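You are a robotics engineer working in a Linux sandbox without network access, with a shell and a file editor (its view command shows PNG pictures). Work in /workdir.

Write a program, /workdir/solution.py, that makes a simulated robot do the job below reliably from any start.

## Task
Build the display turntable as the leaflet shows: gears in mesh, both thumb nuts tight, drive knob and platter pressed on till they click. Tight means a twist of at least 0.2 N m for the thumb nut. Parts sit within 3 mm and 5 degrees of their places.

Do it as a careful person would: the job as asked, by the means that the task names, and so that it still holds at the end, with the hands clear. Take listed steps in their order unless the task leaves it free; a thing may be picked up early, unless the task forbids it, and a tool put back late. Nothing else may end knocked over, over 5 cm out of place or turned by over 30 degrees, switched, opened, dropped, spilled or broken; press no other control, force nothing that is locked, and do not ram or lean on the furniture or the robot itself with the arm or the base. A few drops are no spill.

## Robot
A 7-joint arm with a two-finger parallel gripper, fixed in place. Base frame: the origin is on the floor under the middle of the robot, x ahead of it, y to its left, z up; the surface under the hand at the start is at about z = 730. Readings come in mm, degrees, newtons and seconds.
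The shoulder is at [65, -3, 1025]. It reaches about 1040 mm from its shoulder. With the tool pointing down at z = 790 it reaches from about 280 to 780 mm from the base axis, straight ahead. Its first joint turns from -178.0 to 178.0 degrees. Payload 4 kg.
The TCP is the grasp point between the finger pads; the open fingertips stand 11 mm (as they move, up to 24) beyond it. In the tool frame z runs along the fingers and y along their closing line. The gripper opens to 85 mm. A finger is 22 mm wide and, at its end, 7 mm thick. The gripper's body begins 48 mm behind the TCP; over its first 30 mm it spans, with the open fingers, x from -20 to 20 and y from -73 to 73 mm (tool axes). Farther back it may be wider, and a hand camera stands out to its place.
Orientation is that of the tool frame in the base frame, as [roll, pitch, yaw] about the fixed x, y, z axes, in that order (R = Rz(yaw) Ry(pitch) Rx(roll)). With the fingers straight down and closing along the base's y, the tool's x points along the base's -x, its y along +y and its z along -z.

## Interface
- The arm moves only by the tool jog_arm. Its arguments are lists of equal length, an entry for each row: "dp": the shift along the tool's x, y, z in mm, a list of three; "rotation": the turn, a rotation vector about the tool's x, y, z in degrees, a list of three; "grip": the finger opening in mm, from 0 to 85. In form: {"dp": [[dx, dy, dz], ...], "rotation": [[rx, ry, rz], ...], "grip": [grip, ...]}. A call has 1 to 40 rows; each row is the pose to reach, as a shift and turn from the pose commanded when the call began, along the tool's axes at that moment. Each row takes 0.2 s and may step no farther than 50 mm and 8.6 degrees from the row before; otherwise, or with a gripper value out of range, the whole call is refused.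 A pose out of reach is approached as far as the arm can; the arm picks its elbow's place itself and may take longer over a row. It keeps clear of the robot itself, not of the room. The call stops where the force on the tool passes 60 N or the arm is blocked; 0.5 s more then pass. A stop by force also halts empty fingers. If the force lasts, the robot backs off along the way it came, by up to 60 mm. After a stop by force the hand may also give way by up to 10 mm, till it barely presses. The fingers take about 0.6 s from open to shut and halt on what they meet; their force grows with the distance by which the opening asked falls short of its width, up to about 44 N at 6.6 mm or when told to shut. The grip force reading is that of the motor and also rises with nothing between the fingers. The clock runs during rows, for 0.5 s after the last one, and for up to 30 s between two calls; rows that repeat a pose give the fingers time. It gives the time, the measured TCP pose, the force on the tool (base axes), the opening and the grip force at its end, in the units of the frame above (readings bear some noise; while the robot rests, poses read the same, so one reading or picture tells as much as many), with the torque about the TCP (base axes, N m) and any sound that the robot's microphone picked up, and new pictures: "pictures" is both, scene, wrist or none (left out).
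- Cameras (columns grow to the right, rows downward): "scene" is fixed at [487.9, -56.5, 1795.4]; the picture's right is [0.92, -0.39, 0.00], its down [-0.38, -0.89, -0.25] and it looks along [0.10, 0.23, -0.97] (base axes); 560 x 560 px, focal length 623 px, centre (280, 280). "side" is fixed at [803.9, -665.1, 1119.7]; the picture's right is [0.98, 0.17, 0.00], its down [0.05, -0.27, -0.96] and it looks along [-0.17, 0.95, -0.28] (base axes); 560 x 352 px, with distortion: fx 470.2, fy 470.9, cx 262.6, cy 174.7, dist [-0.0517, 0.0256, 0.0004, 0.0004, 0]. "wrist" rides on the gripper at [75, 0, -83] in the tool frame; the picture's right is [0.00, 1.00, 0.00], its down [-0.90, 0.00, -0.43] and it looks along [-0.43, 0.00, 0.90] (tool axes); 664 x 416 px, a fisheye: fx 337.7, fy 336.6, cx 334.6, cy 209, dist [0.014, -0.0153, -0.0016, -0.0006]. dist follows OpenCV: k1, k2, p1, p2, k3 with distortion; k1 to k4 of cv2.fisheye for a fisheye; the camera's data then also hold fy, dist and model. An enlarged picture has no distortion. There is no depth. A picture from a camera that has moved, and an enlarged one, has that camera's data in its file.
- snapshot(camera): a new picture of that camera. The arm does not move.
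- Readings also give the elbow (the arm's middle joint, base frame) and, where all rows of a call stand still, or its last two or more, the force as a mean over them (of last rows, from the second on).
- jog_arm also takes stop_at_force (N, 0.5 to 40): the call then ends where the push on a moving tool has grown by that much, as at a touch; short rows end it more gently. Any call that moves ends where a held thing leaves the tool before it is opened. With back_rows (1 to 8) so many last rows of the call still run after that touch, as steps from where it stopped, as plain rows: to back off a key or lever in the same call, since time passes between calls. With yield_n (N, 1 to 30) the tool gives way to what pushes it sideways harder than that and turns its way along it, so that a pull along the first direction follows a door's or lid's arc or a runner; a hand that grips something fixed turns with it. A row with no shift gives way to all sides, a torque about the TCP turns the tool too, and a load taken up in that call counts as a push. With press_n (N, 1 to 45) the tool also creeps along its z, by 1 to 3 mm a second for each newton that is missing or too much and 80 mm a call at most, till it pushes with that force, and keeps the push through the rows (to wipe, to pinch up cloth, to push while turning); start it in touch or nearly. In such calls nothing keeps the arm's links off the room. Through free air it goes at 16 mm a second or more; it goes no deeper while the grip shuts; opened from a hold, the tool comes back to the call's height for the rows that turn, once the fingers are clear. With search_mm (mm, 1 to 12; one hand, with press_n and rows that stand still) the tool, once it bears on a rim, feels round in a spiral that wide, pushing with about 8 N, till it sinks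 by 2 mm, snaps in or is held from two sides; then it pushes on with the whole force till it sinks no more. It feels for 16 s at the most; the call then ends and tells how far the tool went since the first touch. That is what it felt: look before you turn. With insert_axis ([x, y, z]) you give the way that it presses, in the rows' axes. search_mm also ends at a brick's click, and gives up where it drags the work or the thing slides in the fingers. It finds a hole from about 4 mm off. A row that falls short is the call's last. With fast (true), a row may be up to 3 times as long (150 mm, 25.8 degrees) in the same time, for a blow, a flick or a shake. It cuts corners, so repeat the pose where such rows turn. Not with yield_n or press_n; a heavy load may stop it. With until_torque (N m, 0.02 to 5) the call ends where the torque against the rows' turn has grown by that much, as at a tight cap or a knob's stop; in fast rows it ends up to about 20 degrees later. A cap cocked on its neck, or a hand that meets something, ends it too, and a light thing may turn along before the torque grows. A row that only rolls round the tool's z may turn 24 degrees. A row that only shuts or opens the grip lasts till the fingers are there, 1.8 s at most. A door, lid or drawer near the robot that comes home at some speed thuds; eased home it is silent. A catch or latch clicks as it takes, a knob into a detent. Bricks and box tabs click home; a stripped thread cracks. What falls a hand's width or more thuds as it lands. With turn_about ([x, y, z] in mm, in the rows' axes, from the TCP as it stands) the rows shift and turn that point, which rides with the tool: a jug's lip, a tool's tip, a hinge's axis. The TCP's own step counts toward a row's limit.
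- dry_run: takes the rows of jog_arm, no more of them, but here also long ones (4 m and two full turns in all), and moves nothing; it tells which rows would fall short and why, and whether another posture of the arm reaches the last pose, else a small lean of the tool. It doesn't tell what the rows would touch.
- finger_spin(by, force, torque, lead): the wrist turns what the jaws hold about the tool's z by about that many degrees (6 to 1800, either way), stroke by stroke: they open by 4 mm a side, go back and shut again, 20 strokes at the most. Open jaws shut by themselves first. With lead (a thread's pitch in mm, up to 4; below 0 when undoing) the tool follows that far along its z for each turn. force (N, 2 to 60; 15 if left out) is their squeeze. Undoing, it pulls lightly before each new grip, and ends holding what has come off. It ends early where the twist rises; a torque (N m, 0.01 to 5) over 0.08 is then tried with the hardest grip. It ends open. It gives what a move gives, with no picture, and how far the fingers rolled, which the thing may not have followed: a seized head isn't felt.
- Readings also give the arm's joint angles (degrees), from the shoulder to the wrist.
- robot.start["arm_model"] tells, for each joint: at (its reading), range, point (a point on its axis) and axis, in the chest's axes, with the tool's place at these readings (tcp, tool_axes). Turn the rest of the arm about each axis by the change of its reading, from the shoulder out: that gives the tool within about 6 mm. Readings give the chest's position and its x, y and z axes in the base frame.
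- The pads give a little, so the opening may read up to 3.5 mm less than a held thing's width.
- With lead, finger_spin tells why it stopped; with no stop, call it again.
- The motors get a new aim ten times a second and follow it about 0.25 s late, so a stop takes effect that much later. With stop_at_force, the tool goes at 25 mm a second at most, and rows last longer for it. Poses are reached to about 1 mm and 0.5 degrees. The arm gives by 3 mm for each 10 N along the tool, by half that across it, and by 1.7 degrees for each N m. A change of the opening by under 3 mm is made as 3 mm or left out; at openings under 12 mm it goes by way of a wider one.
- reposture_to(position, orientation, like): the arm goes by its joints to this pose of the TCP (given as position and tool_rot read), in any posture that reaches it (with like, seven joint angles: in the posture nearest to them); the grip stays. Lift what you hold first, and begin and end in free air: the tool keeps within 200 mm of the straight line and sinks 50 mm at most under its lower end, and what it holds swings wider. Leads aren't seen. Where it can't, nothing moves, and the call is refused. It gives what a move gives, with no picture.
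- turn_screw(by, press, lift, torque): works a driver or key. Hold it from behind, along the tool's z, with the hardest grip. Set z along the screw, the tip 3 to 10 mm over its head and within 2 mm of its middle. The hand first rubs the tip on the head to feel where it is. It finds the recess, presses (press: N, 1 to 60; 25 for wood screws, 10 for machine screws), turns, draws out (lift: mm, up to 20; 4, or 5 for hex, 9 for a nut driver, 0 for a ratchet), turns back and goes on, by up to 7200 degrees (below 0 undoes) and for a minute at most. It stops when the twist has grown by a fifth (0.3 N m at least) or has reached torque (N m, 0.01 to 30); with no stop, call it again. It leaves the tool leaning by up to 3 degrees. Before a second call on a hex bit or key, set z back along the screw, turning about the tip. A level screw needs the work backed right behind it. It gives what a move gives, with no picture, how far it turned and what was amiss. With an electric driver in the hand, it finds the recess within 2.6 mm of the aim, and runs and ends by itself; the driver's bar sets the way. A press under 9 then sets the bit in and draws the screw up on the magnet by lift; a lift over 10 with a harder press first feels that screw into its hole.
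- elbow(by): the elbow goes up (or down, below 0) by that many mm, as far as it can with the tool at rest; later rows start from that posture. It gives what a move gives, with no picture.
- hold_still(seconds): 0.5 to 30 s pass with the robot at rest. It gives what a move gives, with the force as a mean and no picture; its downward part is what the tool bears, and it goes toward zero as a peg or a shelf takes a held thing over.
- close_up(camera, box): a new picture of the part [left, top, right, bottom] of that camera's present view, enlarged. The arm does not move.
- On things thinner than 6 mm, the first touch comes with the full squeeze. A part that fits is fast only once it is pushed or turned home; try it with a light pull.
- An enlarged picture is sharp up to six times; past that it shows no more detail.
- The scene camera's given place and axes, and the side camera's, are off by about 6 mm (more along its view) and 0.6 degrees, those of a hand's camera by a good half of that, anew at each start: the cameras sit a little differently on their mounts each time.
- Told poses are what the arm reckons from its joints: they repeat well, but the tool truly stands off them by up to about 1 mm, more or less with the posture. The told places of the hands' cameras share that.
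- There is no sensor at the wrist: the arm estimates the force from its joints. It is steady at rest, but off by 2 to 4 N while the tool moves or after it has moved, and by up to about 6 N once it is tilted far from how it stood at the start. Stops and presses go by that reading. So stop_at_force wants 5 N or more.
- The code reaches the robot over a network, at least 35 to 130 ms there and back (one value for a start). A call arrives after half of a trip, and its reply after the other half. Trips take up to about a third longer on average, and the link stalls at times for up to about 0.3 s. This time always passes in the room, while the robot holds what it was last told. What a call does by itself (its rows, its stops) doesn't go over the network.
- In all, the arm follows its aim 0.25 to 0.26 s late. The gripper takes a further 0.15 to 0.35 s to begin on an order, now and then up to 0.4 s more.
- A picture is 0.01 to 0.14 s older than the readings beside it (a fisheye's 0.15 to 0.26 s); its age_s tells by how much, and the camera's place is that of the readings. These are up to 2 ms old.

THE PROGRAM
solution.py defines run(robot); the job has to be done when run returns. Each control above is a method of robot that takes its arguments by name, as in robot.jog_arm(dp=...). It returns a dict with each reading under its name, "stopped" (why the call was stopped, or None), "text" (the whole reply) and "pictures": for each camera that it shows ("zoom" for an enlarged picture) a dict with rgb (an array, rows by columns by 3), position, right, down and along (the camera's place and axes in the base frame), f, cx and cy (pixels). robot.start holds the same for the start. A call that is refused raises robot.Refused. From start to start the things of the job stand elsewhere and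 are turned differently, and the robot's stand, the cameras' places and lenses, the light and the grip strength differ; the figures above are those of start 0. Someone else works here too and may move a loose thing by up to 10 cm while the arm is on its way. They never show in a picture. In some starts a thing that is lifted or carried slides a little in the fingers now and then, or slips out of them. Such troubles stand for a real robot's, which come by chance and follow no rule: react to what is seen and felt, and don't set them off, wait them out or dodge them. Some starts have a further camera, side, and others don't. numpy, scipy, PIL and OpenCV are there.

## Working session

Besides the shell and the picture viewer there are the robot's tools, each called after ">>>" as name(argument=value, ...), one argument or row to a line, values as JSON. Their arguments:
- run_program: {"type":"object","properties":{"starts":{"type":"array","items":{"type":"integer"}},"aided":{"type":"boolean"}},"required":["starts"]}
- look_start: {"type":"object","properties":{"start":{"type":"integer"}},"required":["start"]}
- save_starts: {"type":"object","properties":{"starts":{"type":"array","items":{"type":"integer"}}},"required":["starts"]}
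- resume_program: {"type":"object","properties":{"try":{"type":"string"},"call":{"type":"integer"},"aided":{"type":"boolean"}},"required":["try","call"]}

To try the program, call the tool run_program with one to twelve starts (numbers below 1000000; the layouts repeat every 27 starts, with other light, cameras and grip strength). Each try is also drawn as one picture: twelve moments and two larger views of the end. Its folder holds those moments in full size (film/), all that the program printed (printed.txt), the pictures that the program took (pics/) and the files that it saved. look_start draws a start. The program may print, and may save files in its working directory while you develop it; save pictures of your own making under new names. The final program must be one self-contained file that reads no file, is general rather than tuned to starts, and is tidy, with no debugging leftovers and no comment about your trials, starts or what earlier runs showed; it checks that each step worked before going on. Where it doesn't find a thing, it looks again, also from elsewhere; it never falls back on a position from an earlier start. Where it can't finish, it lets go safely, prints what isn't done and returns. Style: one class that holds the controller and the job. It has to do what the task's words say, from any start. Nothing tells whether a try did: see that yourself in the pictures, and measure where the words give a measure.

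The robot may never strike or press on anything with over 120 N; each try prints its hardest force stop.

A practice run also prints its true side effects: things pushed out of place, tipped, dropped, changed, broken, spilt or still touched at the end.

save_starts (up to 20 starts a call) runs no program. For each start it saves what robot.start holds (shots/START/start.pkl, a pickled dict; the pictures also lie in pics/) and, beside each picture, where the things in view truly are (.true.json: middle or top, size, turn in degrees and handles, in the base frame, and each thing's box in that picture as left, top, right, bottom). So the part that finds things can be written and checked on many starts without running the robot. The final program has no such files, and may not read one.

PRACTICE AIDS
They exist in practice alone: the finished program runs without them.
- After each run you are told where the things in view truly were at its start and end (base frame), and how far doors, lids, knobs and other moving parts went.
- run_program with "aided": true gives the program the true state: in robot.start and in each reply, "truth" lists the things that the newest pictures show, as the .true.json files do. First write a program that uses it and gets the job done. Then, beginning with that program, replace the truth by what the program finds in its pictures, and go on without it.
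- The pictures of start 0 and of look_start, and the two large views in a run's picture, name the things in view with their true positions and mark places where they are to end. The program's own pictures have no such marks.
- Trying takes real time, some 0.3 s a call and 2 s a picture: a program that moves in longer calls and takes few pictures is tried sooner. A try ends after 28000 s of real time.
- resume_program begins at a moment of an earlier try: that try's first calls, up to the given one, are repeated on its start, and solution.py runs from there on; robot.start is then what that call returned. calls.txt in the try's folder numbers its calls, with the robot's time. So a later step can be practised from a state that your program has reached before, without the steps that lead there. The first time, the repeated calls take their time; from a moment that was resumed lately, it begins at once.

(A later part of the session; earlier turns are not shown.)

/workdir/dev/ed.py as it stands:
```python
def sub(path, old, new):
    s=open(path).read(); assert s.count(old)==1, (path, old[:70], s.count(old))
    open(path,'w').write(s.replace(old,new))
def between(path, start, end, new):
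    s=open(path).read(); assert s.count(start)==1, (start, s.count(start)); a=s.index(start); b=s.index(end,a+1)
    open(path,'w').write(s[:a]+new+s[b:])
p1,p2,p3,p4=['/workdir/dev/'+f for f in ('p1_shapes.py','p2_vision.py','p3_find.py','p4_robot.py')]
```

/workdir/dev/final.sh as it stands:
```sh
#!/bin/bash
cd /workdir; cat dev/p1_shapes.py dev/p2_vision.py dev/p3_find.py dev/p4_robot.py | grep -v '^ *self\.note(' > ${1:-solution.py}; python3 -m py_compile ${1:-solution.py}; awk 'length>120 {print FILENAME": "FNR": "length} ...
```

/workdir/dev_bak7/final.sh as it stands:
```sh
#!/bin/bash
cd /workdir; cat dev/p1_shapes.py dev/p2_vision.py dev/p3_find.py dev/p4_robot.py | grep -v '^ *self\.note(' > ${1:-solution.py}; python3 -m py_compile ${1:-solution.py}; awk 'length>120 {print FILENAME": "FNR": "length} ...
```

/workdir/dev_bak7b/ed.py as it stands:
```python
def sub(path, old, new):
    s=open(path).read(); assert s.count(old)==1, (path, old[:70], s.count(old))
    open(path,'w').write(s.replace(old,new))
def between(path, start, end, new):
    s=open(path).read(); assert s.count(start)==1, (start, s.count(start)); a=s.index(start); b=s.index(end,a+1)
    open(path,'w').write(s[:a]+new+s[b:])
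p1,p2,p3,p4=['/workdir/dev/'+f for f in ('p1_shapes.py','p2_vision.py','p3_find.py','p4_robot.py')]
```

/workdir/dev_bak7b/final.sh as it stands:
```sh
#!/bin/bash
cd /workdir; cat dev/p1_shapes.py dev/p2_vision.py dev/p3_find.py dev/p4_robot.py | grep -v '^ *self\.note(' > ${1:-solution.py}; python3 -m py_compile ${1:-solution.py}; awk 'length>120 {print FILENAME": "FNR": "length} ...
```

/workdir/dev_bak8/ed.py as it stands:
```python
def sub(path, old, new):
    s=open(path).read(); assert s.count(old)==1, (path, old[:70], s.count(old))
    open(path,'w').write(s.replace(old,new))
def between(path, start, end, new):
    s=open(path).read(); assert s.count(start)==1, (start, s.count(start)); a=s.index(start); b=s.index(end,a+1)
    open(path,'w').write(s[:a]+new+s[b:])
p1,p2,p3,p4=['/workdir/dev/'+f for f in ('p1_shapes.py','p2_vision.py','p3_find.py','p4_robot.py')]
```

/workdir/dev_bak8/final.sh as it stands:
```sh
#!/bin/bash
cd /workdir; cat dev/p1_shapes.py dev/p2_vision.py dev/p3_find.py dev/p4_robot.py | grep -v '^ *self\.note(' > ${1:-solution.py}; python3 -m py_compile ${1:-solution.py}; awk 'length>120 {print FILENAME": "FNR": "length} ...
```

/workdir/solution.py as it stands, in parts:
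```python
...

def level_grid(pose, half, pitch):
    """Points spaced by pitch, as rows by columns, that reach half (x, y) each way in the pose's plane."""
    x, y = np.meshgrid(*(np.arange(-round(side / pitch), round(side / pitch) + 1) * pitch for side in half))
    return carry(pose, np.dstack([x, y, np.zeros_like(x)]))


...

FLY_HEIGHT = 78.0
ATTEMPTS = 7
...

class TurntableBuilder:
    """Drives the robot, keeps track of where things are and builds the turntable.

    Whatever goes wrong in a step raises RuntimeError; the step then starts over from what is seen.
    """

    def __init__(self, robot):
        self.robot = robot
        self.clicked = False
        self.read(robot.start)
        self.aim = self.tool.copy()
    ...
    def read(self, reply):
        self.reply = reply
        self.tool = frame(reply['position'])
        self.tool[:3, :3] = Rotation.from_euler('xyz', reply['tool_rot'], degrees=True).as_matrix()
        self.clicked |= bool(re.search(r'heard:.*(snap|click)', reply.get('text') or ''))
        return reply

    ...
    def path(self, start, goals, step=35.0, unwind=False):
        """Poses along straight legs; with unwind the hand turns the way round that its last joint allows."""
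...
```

>>> run_program(
  starts=[105,106,107,108,109,110,111,113,114,115,116,117],
)

```text
start 105: the program ran to its end; ended at 924 s after 343 calls; force stops 0; side effects: none; picture: runs/048_start105/film.png
truly, at the start (base frame, mm): turntable base middle [569.0, 301.0, 760.0], turned -49.0 degrees; red gear middle [372.0, 520.0, 754.0], turned 90.0 degrees; yellow gear middle [403.0, 393.0, 742.0], turned 16.0 degrees; white gear middle [282.0, 358.0, 754.0], turned -39.0 degrees; bridge bar middle [472.0, 210.0, 736.0], turned -41.0 degrees; spacer middle [322.0, 309.0, 743.0], turned -17.0 degrees; spacer middle [429.0, 161.0, 743.0], turned 154.0 degrees; model mount middle [934.0, 244.0, 765.0], turned -171.0 degrees; thumb nut middle [727.0, 191.0, 738.0], turned 11.0 degrees; thumb nut middle [852.0, 72.0, 738.0], turned -76.0 degrees; drive knob middle [703.0, -53.0, 742.0], turned 100.0 degrees; platter middle [652.0, 77.0, 743.0], turned -58.0 degrees; yellow lead middle [191.0, 552.0, 732.0]; yellow plug middle [292.0, 625.0, 736.0], turned -45.0 degrees; blue lead middle [117.0, 626.0, 732.0]; yellow plug middle [264.0, 653.0, 736.0], turned -45.0 degrees
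truly, at the end (base frame, mm): turntable base middle [569.0, 301.0, 760.0], turned -49.0 degrees; red gear middle [531.0, 344.0, 768.0], turned -15.0 degrees; yellow gear middle [555.0, 317.0, 756.0], turned 28.0 degrees; white gear middle [588.0, 279.0, 768.0], turned -64.0 degrees; bridge bar middle [568.0, 301.0, 771.0], turned -49.0 degrees; spacer middle [637.0, 223.0, 755.0], turned -25.0 degrees; spacer middle [501.0, 378.0, 755.0], turned 127.0 degrees; model mount middle [588.0, 279.0, 817.0], turned -115.0 degrees; thumb nut middle [501.0, 378.0, 782.0], turned 29.0 degrees; thumb nut middle [637.0, 224.0, 782.0], turned -34.0 degrees; drive knob middle [531.0, 344.0, 788.0], turned 101.0 degrees; platter middle [588.0, 279.0, 789.0], turned -24.0 degrees; leaflet middle [701.0, 413.0, 865.0], turned -46.0 degrees
The turntable is built.

start 106: the program ran to its end; ended at 984 s after 360 calls; force stops 0; side effects: none; picture: runs/048_start106/film.png
truly, at the start (base frame, mm): turntable base middle [567.0, 304.0, 760.0], turned -41.0 degrees; red gear middle [408.0, 536.0, 754.0], turned -138.0 degrees; yellow gear middle [381.0, 360.0, 742.0], turned -62.0 degrees; white gear middle [288.0, 462.0, 754.0], turned 46.0 degrees; bridge bar middle [573.0, 144.0, 736.0], turned -50.0 degrees; spacer middle [578.0, 643.0, 743.0], turned 30.0 degrees; spacer middle [493.0, 480.0, 743.0], turned -119.0 degrees; model mount middle [842.0, 203.0, 765.0], turned 35.0 degrees; thumb nut middle [930.0, 232.0, 738.0], turned 168.0 degrees; thumb nut middle [444.0, 412.0, 738.0], turned 132.0 degrees; drive knob middle [733.0, 14.0, 742.0], turned -159.0 degrees; platter middle [747.0, 156.0, 743.0], turned -121.0 degrees
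truly, at the end (base frame, mm): turntable base middle [567.0, 304.0, 760.0], turned -41.0 degrees; red gear middle [524.0, 342.0, 768.0], turned 132.0 degrees; yellow gear middle [551.0, 318.0, 756.0], turned -70.0 degrees; white gear middle [589.0, 285.0, 768.0], turned 31.0 degrees; bridge bar middle [567.0, 304.0, 771.0], turned -41.0 degrees; spacer middle [645.0, 236.0, 755.0], turned 71.0 degrees; spacer middle [490.0, 372.0, 755.0], turned 173.0 degrees; model mount middle [589.0, 285.0, 817.0], turned 68.0 degrees; thumb nut middle [645.0, 236.0, 782.0], turned 94.0 degrees; thumb nut middle [490.0, 372.0, 782.0], turned 47.0 degrees; drive knob middle [524.0, 342.0, 788.0], turned -157.0 degrees; platter middle [589.0, 285.0, 789.0], turned -85.0 degrees; leaflet middle [738.0, 448.0, 865.0], turned -45.0 degrees
The turntable is built.

start 107: the program ran to its end; ended at 930 s after 351 calls; force stops 0; side effects: none; picture: runs/048_start107/film.png
truly, at the start (base frame, mm): turntable base middle [541.0, 399.0, 760.0], turned -42.0 degrees; red gear middle [404.0, 256.0, 754.0], turned -5.0 degrees; yellow gear middle [378.0, 613.0, 742.0], turned -158.0 degrees; white gear middle [324.0, 448.0, 754.0], turned -67.0 degrees; bridge bar middle [456.0, 308.0, 736.0], turned -45.0 degrees; spacer middle [414.0, 414.0, 743.0], turned 104.0 degrees; spacer middle [366.0, 510.0, 743.0], turned 137.0 degrees; model mount middle [688.0, 299.0, 765.0], turned -158.0 degrees; thumb nut middle [669.0, 159.0, 738.0], turned 25.0 degrees; thumb nut middle [616.0, 101.0, 738.0], turned 51.0 degrees; drive knob middle [612.0, 211.0, 742.0], turned -88.0 degrees; platter middle [799.0, 203.0, 743.0], turned 102.0 degrees
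truly, at the end (base frame, mm): turntable base middle [541.0, 399.0, 760.0], turned -42.0 degrees; red gear middle [498.0, 438.0, 768.0], turned -53.0 degrees; yellow gear middle [524.0, 414.0, 756.0], turned -112.0 degrees; white gear middle [562.0, 380.0, 768.0], turned -78.0 degrees; bridge bar middle [541.0, 399.0, 771.0], turned -42.0 degrees; spacer middle [464.0, 469.0, 755.0], turned 60.0 degrees; spacer middle [617.0, 331.0, 755.0], turned 123.0 degrees; model mount middle [562.0, 380.0, 817.0], turned -113.0 degrees; thumb nut middle [617.0, 331.0, 782.0], turned 33.0 degrees; thumb nut middle [464.0, 468.0, 782.0], turned 117.0 degrees; drive knob middle [498.0, 438.0, 788.0], turned -105.0 degrees; platter middle [562.0, 380.0, 789.0], turned 134.0 degrees; leaflet middle [667.0, 519.0, 865.0], turned -45.0 degrees
the fingers have not closed on the thumb nut; trying again
The turntable is built.

start 108: the program ran to its end; ended at 1007 s after 348 calls; force stops 0; side effects: none; picture: runs/048_start108/film.png
truly, at the start (base frame, mm): turntable base middle [647.0, 270.0, 760.0], turned 150.0 degrees; red gear middle [456.0, 512.0, 754.0], turned 70.0 degrees; yellow gear middle [363.0, 398.0, 742.0], turned -141.0 degrees; white gear middle [487.0, 425.0, 754.0], turned -141.0 degrees; bridge bar middle [527.0, 237.0, 736.0], turned -45.0 degrees; spacer middle [290.0, 426.0, 743.0], turned -159.0 degrees; spacer middle [447.0, 372.0, 743.0], turned 82.0 degrees; model mount middle [721.0, 92.0, 765.0], turned 86.0 degrees; thumb nut middle [414.0, 263.0, 738.0], turned 11.0 degrees; thumb nut middle [641.0, 88.0, 738.0], turned -140.0 degrees; drive knob middle [779.0, 5.0, 742.0], turned -111.0 degrees; platter middle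 [887.0, 126.0, 743.0], turned 170.0 degrees
truly, at the end (base frame, mm): turntable base middle [647.0, 270.0, 760.0], turned 150.0 degrees; red gear middle [696.0, 242.0, 768.0], turned -10.0 degrees; yellow gear middle [666.0, 260.0, 756.0], turned -126.0 degrees; white gear middle [622.0, 285.0, 768.0], turned -123.0 degrees; bridge bar middle [647.0, 271.0, 771.0], turned 149.0 degrees; spacer middle [736.0, 218.0, 755.0], turned 154.0 degrees; spacer middle [558.0, 323.0, 755.0], turned 95.0 degrees; model mount middle [622.0, 285.0, 817.0], turned 138.0 degrees; thumb nut middle [736.0, 218.0, 782.0], turned 11.0 degrees; thumb nut middle [558.0, 323.0, 782.0], turned -114.0 degrees; drive knob middle [696.0, 242.0, 788.0], turned -97.0 degrees; platter middle [622.0, 285.0, 789.0], turned -138.0 degrees; leaflet middle [738.0, 448.0, 865.0], turned -45.0 degrees
The turntable is built.

start 109: the program ran to its end; ended at 976 s after 362 calls; force stops 0; side effects: none; picture: runs/048_start109/film.png
truly, at the start (base frame, mm): turntable base middle [529.0, 418.0, 760.0], turned 134.0 degrees; red gear middle [208.0, 521.0, 754.0], turned 60.0 degrees; yellow gear middle [364.0, 698.0, 742.0], turned -113.0 degrees; white gear middle [366.0, 547.0, 754.0], turned 24.0 degrees; bridge bar middle [434.0, 352.0, 736.0], turned -40.0 degrees; spacer middle [304.0, 465.0, 743.0], turned -72.0 degrees; spacer middle [286.0, 564.0, 743.0], turned -30.0 degrees; model mount middle [665.0, 308.0, 765.0], turned 40.0 degrees; thumb nut middle [737.0, 294.0, 738.0], turned 176.0 degrees; thumb nut middle [537.0, 234.0, 738.0], turned 47.0 degrees; drive knob middle [619.0, 78.0, 742.0], turned -156.0 degrees; platter middle [630.0,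 205.0, 743.0], turned -47.0 degrees
truly, at the end (base frame, mm): turntable base middle [529.0, 418.0, 760.0], turned 134.0 degrees; red gear middle [568.0, 377.0, 768.0], turned 119.0 degrees; yellow gear middle [544.0, 403.0, 756.0], turned -70.0 degrees; white gear middle [509.0, 439.0, 768.0], turned 8.0 degrees; bridge bar middle [529.0, 419.0, 771.0], turned 133.0 degrees; spacer middle [600.0, 344.0, 755.0], turned -136.0 degrees; spacer middle [458.0, 493.0, 755.0], turned -31.0 degrees; model mount middle [509.0, 440.0, 817.0], turned 80.0 degrees; thumb nut middle [458.0, 493.0, 782.0], turned 157.0 degrees; thumb nut middle [600.0, 344.0, 782.0], turned 40.0 degrees; drive knob middle [568.0, 377.0, 788.0], turned -166.0 degrees; platter middle [509.0, 439.0, 789.0], turned -23.0 degrees; leaflet middle [632.0, 554.0, 865.0], turned -45.0 degrees
the fingers have not closed on the white gear; trying again
The turntable is built.

start 110: the program ran to its end; ended at 901 s after 316 calls; force stops 0; side effects: none; picture: runs/048_start110/film.png
truly, at the start (base frame, mm): turntable base middle [451.0, 238.0, 760.0], turned -42.0 degrees; red gear middle [280.0, 261.0, 754.0], turned 110.0 degrees; yellow gear middle [299.0, 155.0, 742.0], turned 120.0 degrees; white gear middle [278.0, 421.0, 754.0], turned -72.0 degrees; bridge bar middle [408.0, 158.0, 736.0], turned -45.0 degrees; spacer middle [210.0, 360.0, 743.0], turned -171.0 degrees; spacer middle [382.0, 563.0, 743.0], turned 134.0 degrees; model mount middle [754.0, 155.0, 765.0], turned 93.0 degrees; thumb nut middle [513.0, 38.0, 738.0], turned 23.0 degrees; thumb nut middle [618.0, -97.0, 736.0], turned 8.0 degrees; drive knob middle [584.0, -1.0, 742.0],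 turned 101.0 degrees; platter middle [693.0, 58.0, 743.0], turned -119.0 degrees; leaflet middle [597.0, 377.0, 865.0], turned -45.0 degrees
truly, at the end (base frame, mm): turntable base middle [451.0, 238.0, 760.0], turned -42.0 degrees; red gear middle [408.0, 276.0, 768.0], turned 19.0 degrees; yellow gear middle [435.0, 252.0, 756.0], turned 126.0 degrees; white gear middle [472.0, 218.0, 768.0], turned -86.0 degrees; bridge bar middle [451.0, 237.0, 771.0], turned -43.0 degrees; spacer middle [375.0, 307.0, 755.0], turned 121.0 degrees; spacer middle [527.0, 168.0, 755.0], turned 90.0 degrees; model mount middle [472.0, 218.0, 817.0], turned 158.0 degrees; thumb nut middle [374.0, 307.0, 782.0], turned 46.0 degrees; thumb nut middle [527.0, 168.0, 782.0], turned 46.0 degrees; drive knob middle [408.0, 276.0, 788.0], turned 104.0 degrees; platter middle [472.0, 218.0, 789.0], turned -75.0 degrees; leaflet middle [597.0, 377.0, 865.0], turned -45.0 degrees
The turntable is built.

start 111: the program ran to its end; ended at 970 s after 367 calls; force stops 0; side effects: none; picture: runs/048_start111/film.png
truly, at the start (base frame, mm): turntable base middle [595.0, 405.0, 760.0], turned -36.0 degrees; red gear middle [485.0, 664.0, 754.0], turned 180.0 degrees; yellow gear middle [345.0, 473.0, 742.0], turned 42.0 degrees; white gear middle [424.0, 333.0, 754.0], turned 64.0 degrees; bridge bar middle [527.0, 332.0, 736.0], turned -45.0 degrees; spacer middle [423.0, 487.0, 743.0], turned -68.0 degrees; spacer middle [378.0, 422.0, 743.0], turned -131.0 degrees; model mount middle [875.0, 305.0, 765.0], turned 152.0 degrees; thumb nut middle [559.0, 224.0, 738.0], turned 163.0 degrees; thumb nut middle [659.0, 231.0, 738.0], turned 45.0 degrees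; drive knob middle [612.0, 171.0, 742.0], turned -83.0 degrees; platter middle [815.0, 205.0, 743.0], turned -137.0 degrees
truly, at the end (base frame, mm): turntable base middle [595.0, 405.0, 760.0], turned -36.0 degrees; red gear middle [549.0, 439.0, 768.0], turned -105.0 degrees; yellow gear middle [578.0, 418.0, 756.0], turned -17.0 degrees; white gear middle [618.0, 388.0, 768.0], turned 77.0 degrees; bridge bar middle [594.0, 406.0, 771.0], turned -36.0 degrees; spacer middle [678.0, 345.0, 755.0], turned -64.0 degrees; spacer middle [512.0, 466.0, 755.0], turned -174.0 degrees; model mount middle [618.0, 388.0, 817.0], turned 80.0 degrees; thumb nut middle [512.0, 466.0, 782.0], turned 167.0 degrees; thumb nut middle [678.0, 345.0, 782.0], turned 49.0 degrees; drive knob middle [549.0, 439.0, 788.0], turned -91.0 degrees; platter middle [618.0, 388.0, 789.0], turned -98.0 degrees; leaflet middle [726.0, 529.0, 865.0], turned -44.0 degrees
the fingers have not closed on the red gear; trying again
The turntable is built.

start 113: the program ran to its end; ended at 953 s after 346 calls; force stops 0; side effects: none; picture: runs/048_start113/film.png
truly, at the start (base frame, mm): turntable base middle [522.0, 347.0, 760.0], turned -40.0 degrees; red gear middle [409.0, 575.0, 754.0], turned -14.0 degrees; yellow gear middle [296.0, 299.0, 742.0], turned 69.0 degrees; white gear middle [234.0, 423.0, 754.0], turned 162.0 degrees; bridge bar middle [445.0, 276.0, 736.0], turned -41.0 degrees; spacer middle [392.0, 460.0, 743.0], turned -150.0 degrees; spacer middle [343.0, 594.0, 743.0], turned 103.0 degrees; model mount middle [895.0, 285.0, 765.0], turned 57.0 degrees; thumb nut middle [594.0, 180.0, 738.0], turned -132.0 degrees; thumb nut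 middle [792.0, 81.0, 738.0], turned -41.0 degrees; drive knob middle [419.0, 199.0, 742.0], turned 44.0 degrees; platter middle [647.0, 70.0, 743.0], turned -50.0 degrees; yellow lead middle [156.0, 587.0, 732.0]; yellow plug middle [257.0, 660.0, 736.0], turned -45.0 degrees; leaflet middle [665.0, 449.0, 865.0], turned -46.0 degrees; yellow plug middle [229.0, 688.0, 736.0], turned -45.0 degrees
truly, at the end (base frame, mm): turntable base middle [522.0, 347.0, 760.0], turned -40.0 degrees; red gear middle [479.0, 384.0, 768.0], turned 54.0 degrees; yellow gear middle [506.0, 361.0, 756.0], turned 80.0 degrees; white gear middle [544.0, 328.0, 768.0], turned 143.0 degrees; bridge bar middle [522.0, 347.0, 771.0], turned -41.0 degrees; spacer middle [444.0, 414.0, 755.0], turned 144.0 degrees; spacer middle [601.0, 280.0, 755.0], turned 88.0 degrees; model mount middle [545.0, 328.0, 817.0], turned 110.0 degrees; thumb nut middle [444.0, 414.0, 782.0], turned -133.0 degrees; thumb nut middle [601.0, 280.0, 782.0], turned 0.0 degrees; drive knob middle [479.0, 384.0, 788.0], turned 20.0 degrees; platter middle [544.0, 328.0, 789.0], turned -8.0 degrees; leaflet middle [665.0, 449.0, 865.0], turned -46.0 degrees
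The turntable is built.

start 114: the program ran to its end; ended at 994 s after 376 calls; force stops 0; side effects: none; picture: runs/048_start114/film.png
truly, at the start (base frame, mm): turntable base middle [601.0, 340.0, 760.0], turned -41.0 degrees; red gear middle [323.0, 507.0, 754.0], turned 88.0 degrees; yellow gear middle [490.0, 666.0, 742.0], turned 177.0 degrees; white gear middle [395.0, 444.0, 754.0], turned 77.0 degrees; bridge bar middle [539.0, 256.0, 736.0], turned 130.0 degrees; spacer middle [415.0, 251.0, 743.0], turned 125.0 degrees; spacer middle [387.0, 337.0, 743.0], turned 77.0 degrees; model mount middle [941.0, 225.0, 765.0], turned 49.0 degrees; thumb nut middle [647.0, 133.0, 738.0], turned 74.0 degrees; thumb nut middle [719.0, 6.0, 738.0], turned -14.0 degrees; drive knob middle [773.0, 81.0, 742.0], turned 82.0 degrees; platter middle [747.0, 196.0, 743.0], turned -45.0 degrees; leaflet middle [726.0, 461.0, 865.0], turned -45.0 degrees
truly, at the end (base frame, mm): turntable base middle [601.0, 340.0, 760.0], turned -41.0 degrees; red gear middle [557.0, 377.0, 768.0], turned 8.0 degrees; yellow gear middle [584.0, 354.0, 756.0], turned 93.0 degrees; white gear middle [622.0, 321.0, 768.0], turned 71.0 degrees; bridge bar middle [600.0, 340.0, 771.0], turned -41.0 degrees; spacer middle [523.0, 407.0, 755.0], turned 93.0 degrees; spacer middle [679.0, 272.0, 755.0], turned 79.0 degrees; model mount middle [623.0, 321.0, 817.0], turned 54.0 degrees; thumb nut middle [523.0, 407.0, 782.0], turned 91.0 degrees; thumb nut middle [679.0, 273.0, 782.0], turned 9.0 degrees; drive knob middle [557.0, 377.0, 788.0], turned 80.0 degrees; platter middle [622.0, 321.0, 789.0], turned -12.0 degrees; leaflet middle [726.0, 461.0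, 865.0], turned -45.0 degrees
the fingers have not closed on the bridge bar; trying again
The turntable is built.

start 115: the program ran to its end; ended at 1010 s after 373 calls; force stops 0; side effects: none; picture: runs/048_start115/film.png
truly, at the start (base frame, mm): turntable base middle [592.0, 338.0, 760.0], turned -43.0 degrees; red gear middle [491.0, 489.0, 754.0], turned 17.0 degrees; yellow gear middle [305.0, 471.0, 742.0], turned 28.0 degrees; white gear middle [467.0, 680.0, 754.0], turned -173.0 degrees; bridge bar middle [483.0, 324.0, 736.0], turned 136.0 degrees; spacer middle [302.0, 394.0, 743.0], turned -24.0 degrees; spacer middle [344.0, 407.0, 743.0], turned 155.0 degrees; model mount middle [632.0, 159.0, 765.0], turned 22.0 degrees; thumb nut middle [667.0, 97.0, 738.0], turned 99.0 degrees; thumb nut middle [648.0, 31.0, 738.0], turned -36.0 degrees; drive knob middle [471.0, 226.0, 742.0], turned -163.0 degrees; platter middle [788.0, 124.0, 743.0], turned -43.0 degrees; leaflet middle [703.0, 483.0, 865.0], turned -45.0 degrees
truly, at the end (base frame, mm): turntable base middle [592.0, 338.0, 760.0], turned -43.0 degrees; red gear middle [550.0, 377.0, 768.0], turned -85.0 degrees; yellow gear middle [576.0, 353.0, 756.0], turned -44.0 degrees; white gear middle [613.0, 318.0, 768.0], turned 174.0 degrees; bridge bar middle [592.0, 338.0, 771.0], turned -43.0 degrees; spacer middle [516.0, 408.0, 755.0], turned -68.0 degrees; spacer middle [667.0, 269.0, 755.0], turned 150.0 degrees; model mount middle [613.0, 319.0, 817.0], turned 55.0 degrees; thumb nut middle [667.0, 268.0, 782.0], turned 132.0 degrees; thumb nut middle [516.0, 408.0, 782.0], turned -22.0 degrees; drive knob middle [550.0, 377.0, 788.0], turned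 170.0 degrees; platter middle [613.0, 318.0, 789.0], turned -6.0 degrees; leaflet middle [703.0, 483.0, 865.0], turned -45.0 degrees
the bridge bar has slipped out of the fingers; trying again
The turntable is built.

start 116: the program ran to its end; ended at 1022 s after 385 calls; force stops 0; side effects: none; picture: runs/048_start116/film.png
truly, at the start (base frame, mm): turntable base middle [534.0, 401.0, 760.0], turned -43.0 degrees; red gear middle [434.0, 756.0, 754.0], turned 96.0 degrees; yellow gear middle [266.0, 390.0, 742.0], turned 48.0 degrees; white gear middle [366.0, 551.0, 754.0], turned 135.0 degrees; bridge bar middle [402.0, 367.0, 736.0], turned 121.0 degrees; spacer middle [278.0, 578.0, 743.0], turned -32.0 degrees; spacer middle [239.0, 463.0, 743.0], turned 63.0 degrees; model mount middle [737.0, 264.0, 765.0], turned 54.0 degrees; thumb nut middle [811.0, 389.0, 738.0], turned 177.0 degrees; thumb nut middle [533.0, 213.0, 738.0], turned 33.0 degrees; drive knob middle [648.0, 253.0, 742.0], turned 150.0 degrees; platter middle [709.0, 77.0, 743.0], turned 147.0 degrees; leaflet middle [618.0, 564.0, 865.0], turned -47.0 degrees
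truly, at the end (base frame, mm): turntable base middle [534.0, 402.0, 760.0], turned -43.0 degrees; red gear middle [492.0, 440.0, 768.0], turned 77.0 degrees; yellow gear middle [518.0, 416.0, 756.0], turned -55.0 degrees; white gear middle [555.0, 382.0, 768.0], turned 124.0 degrees; bridge bar middle [534.0, 402.0, 771.0], turned -43.0 degrees; spacer middle [609.0, 332.0, 755.0], turned -55.0 degrees; spacer middle [459.0, 472.0, 755.0], turned -5.0 degrees; model mount middle [555.0, 382.0, 817.0], turned 80.0 degrees; thumb nut middle [609.0, 331.0, 782.0], turned 135.0 degrees; thumb nut middle [458.0, 472.0, 782.0], turned 30.0 degrees; drive knob middle [492.0, 440.0, 788.0], turned 145.0 degrees; platter middle [555.0, 382.0, 789.0], turned -171.0 degrees; leaflet middle [618.0, 564.0, 865.0], turned -47.0 degrees
the fingers have not closed on the thumb nut; trying again
The turntable is built.

start 117: the program ran to its end; ended at 928 s after 336 calls; force stops 0; side effects: none; picture: runs/048_start117/film.png
truly, at the start (base frame, mm): turntable base middle [616.0, 44.0, 760.0], turned -89.0 degrees; red gear middle [646.0, 374.0, 754.0], turned 159.0 degrees; yellow gear middle [640.0, 272.0, 742.0], turned 116.0 degrees; white gear middle [502.0, 261.0, 754.0], turned -60.0 degrees; bridge bar middle [500.0, 54.0, 736.0], turned 101.0 degrees; spacer middle [461.0, 339.0, 743.0], turned 21.0 degrees; spacer middle [572.0, 388.0, 743.0], turned -104.0 degrees; model mount middle [762.0, -290.0, 765.0], turned 66.0 degrees; thumb nut middle [706.0, -223.0, 738.0], turned 49.0 degrees; thumb nut middle [662.0, -298.0, 738.0], turned 56.0 degrees; drive knob middle [488.0, -235.0, 742.0], turned -153.0 degrees; platter middle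 [607.0, -181.0, 743.0], turned -103.0 degrees; leaflet middle [789.0, 45.0, 865.0], turned -90.0 degrees
truly, at the end (base frame, mm): turntable base middle [616.0, 44.0, 760.0], turned -90.0 degrees; red gear middle [616.0, 101.0, 768.0], turned 60.0 degrees; yellow gear middle [616.0, 66.0, 756.0], turned 80.0 degrees; white gear middle [616.0, 15.0, 768.0], turned -90.0 degrees; bridge bar middle [616.0, 44.0, 771.0], turned -90.0 degrees; spacer middle [616.0, 147.0, 755.0], turned -66.0 degrees; spacer middle [617.0, -59.0, 755.0], turned -155.0 degrees; model mount middle [616.0, 15.0, 817.0], turned 89.0 degrees; thumb nut middle [617.0, -59.0, 782.0], turned 84.0 degrees; thumb nut middle [615.0, 147.0, 782.0], turned 86.0 degrees; drive knob middle [616.0, 101.0, 788.0], turned -169.0 degrees; platter middle [616.0, 15.0, 789.0], turned -84.0 degrees; leaflet middle [789.0, 45.0, 865.0], turned -90.0 degrees
The turntable is built.
```

```bash
cd /workdir; rm -rf dev_bak9; cp -r dev dev_bak9; dev/final.sh; python3 - <<'E'
import ast,re,collections
src=open('/workdir/solution.py').read(); tree=ast.parse(src)
words=collections.Counter(re.findall(r'[A-Za-z_]\w*',src))
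for n in ast.walk(tree):
    if isinstance(n,ast.FunctionDef):
        if words[n.name]<2: print('unused def',n.name)
        loads={x.id for x in ast.walk(n) if isinstance(x,ast.Name) and isinstance(x.ctx,ast.Load)}
        for x in ast.walk(n):
            if isinstance(x,ast.Name) and isinstance(x.ctx,ast.Store) and x.id not in loads and x.id!='_': print('unused var',n.name,x.id)
        for a in n.args.args:
            if a.arg not in loads and a.arg!='self': print('unused arg',n.name,a.arg)
for n in tree.body:
    if isinstance(n,ast.Assign):
        for x in ast.walk(n.targets[0]):
            if isinstance(x,ast.Name) and words[x.id]<2: print('unused const',x.id)
    if isinstance(n,(ast.Import,ast.ImportFrom)):
        for a in n.names:
            if words[(a.asname or a.name).split('.')[-1]]<2: print('unused import',a.name)
print([n.name for n in tree.body if isinstance(n,ast.ClassDef)])
E
grep -n "#" solution.py; grep -n -i "open(\|truth\|debug\|trial\|imwrite\|note(\|sleep\|print(" solution.py
```

```text
1706 solution.py
unused def __init__
['TurntableBuilder']
17:# ---------------------------------------------------------------- geometry
142:# ---------------------------------------------------------------- the kit
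150:# Each step: the part, its x on the base, and the heights of its foot where it meets what it goes onto,
151:# where it comes to rest by itself, and in the finished turntable.
256:# The mat's frame is at its middle, with y towards the wall. ROOM is the wall and the exhibits beside the mat.
260:# The leaflet's frame is at the middle of its foot. Its solids, sheet and stand, lean back from there.
265:# ---------------------------------------------------------------- the hand
298:# ---------------------------------------------------------------- pictures
714:# ---------------------------------------------------------------- the robot and the job
754:    # ------------------------------------------------------------ moving
931:    # ------------------------------------------------------------ looking
1207:    # ------------------------------------------------------------ picking up and putting down
1473:    # ------------------------------------------------------------ building
1674:                print(f'{trouble}; trying again')
1700:                print(f'Stopped: {trouble}.')
1702:        print('Not done: ' + ', '.join(undone) if undone else 'The turntable is built.')
```

```bash
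cd /workdir; python3 - <<'E'
import sys; sys.path.insert(0,'dev')
from ed import *
between(p4, "FLY_HEIGHT = 78.0", "\n\nclass TurntableBuilder", '''ATTEMPTS = 7  # at each step
FLY_HEIGHT = 78.0  # over the mat; it clears the tallest loose part
NUT_TWIST, LEAST_NUT_TWIST = 0.4, 0.25  # N m: asked for, and accepted when measured afterwards
MOST_PUSH = 42.0  # N, on a push fit
PUSH = 45.0  # how far a hemmed-in part is pushed
SPARE_REACH = 10.0  # that the arm needs over the base's posts

# How far a route may swing away from the wall, out to the side and up.
DETOURS = ((0, 0, 0), (0, 0, 40), (60, 0, 0), (60, 0, 40), (120, 0, 20), (180, 0, 40), (120, 50, 0), (200, 70, 20),
           (240, 0, 60))

# The places (x, y) on the mat that the wrist camera looks at, and its views of them (distance, turn).
SURVEY_PLACES = ((-230, -120), (230, -120), (-290, 90), (290, 90), (0, -180))
SURVEY_VIEWS = ((270, 0), (220, 70), (320, -70))
''')
sub(p3, "def level_grid(pose, half, pitch):", "# ---------------------------------------------------------------- finding things\n\n\ndef level_grid(pose, half, pitch):")
E
dev/final.sh; sed -n 485,497p solution.py; sed -n 712,740p solution.py; tail -32 solution.py; md5sum solution.py
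```

```text
1713 solution.py
    if seen.sum() < 48:
        return 0.0, 0.0
    tint = sample(view.smooth, project(view, points[seen])[None])[0, :, 0]
    wave = (tint - tint.mean()) @ (spokes[seen] @ (1, 1j, 0)) ** body.teeth
    phase = heading(pose[:3, 0]) + np.degrees(np.angle(wave)) / body.teeth
    return phase, float(abs(wave) / seen.sum() / (tint.std() + 1))


# ---------------------------------------------------------------- finding things


def level_grid(pose, half, pitch):
    """Points spaced by pitch, as rows by columns, that reach half (x, y) each way in the pose's plane."""
                                loss='soft_l1', f_scale=softness).x
    error = max(np.median(np.abs(miss[seen.weight > 0.5])) for miss, (_, seen) in zip(misses(unknown), sightings))
    return frame(unknown[:3], unknown[3:6]), shifted(base @ upright((0, 0, 0), unknown[9]), unknown[6:9]), error


# ---------------------------------------------------------------- the robot and the job

ATTEMPTS = 7  # at each step
FLY_HEIGHT = 78.0  # over the mat; it clears the tallest loose part
NUT_TWIST, LEAST_NUT_TWIST = 0.4, 0.25  # N m: asked for, and accepted when measured afterwards
MOST_PUSH = 42.0  # N, on a push fit
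PUSH = 45.0  # how far a hemmed-in part is pushed
SPARE_REACH = 10.0  # that the arm needs over the base's posts

# How far a route may swing away from the wall, out to the side and up.
DETOURS = ((0, 0, 0), (0, 0, 40), (60, 0, 0), (60, 0, 40), (120, 0, 20), (180, 0, 40), (120, 50, 0), (200, 70, 20),
           (240, 0, 60))

# The places (x, y) on the mat that the wrist camera looks at, and its views of them (distance, turn).
SURVEY_PLACES = ((-230, -120), (230, -120), (-290, 90), (290, 90), (0, -180))
SURVEY_VIEWS = ((270, 0), (220, 70), (320, -70))


class TurntableBuilder:
    """Drives the robot, keeps track of where things are and builds the turntable.

    Whatever goes wrong in a step raises RuntimeError; the step then starts over from what is seen.
    """

                self.line_to(self.aloft(self.aim), 10)
        raise RuntimeError(f'giving up on the {step.kind}')

    def withdraw(self):
        """Takes the hand clear of everything."""
        if self.base is not None:
            self.line_to(self.aloft(self.aim), 15, rest=0)
            self.travel(hand_pose(carry(self.mat, (0, -170, 200)), self.bearing(self.mat[:3, 3])))

    def assemble(self):
        self.straighten_arm()
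        self.get_bearings()
        self.measure_leaflet()
        self.survey(self.mat_places(), SURVEY_VIEWS[:1])
        for _ in range(3):
            if self.spare_reach(self.base) < SPARE_REACH:
                self.slide_base_nearer()
        for step in STEPS:
            self.carry_out(step)

    def build(self):
        for stage in (self.assemble, self.put_down, self.withdraw):
            try:
                stage()
            except (RuntimeError, LookupError, ValueError, self.robot.Refused) as trouble:
                print(f'Stopped: {trouble}.')
        undone = [step.kind for step in STEPS[len(self.done):]]
        print('Not done: ' + ', '.join(undone) if undone else 'The turntable is built.')


def run(robot):
    TurntableBuilder(robot).build()
94e3945ea8ae2da87c3905e81b3f90bf  solution.py
```

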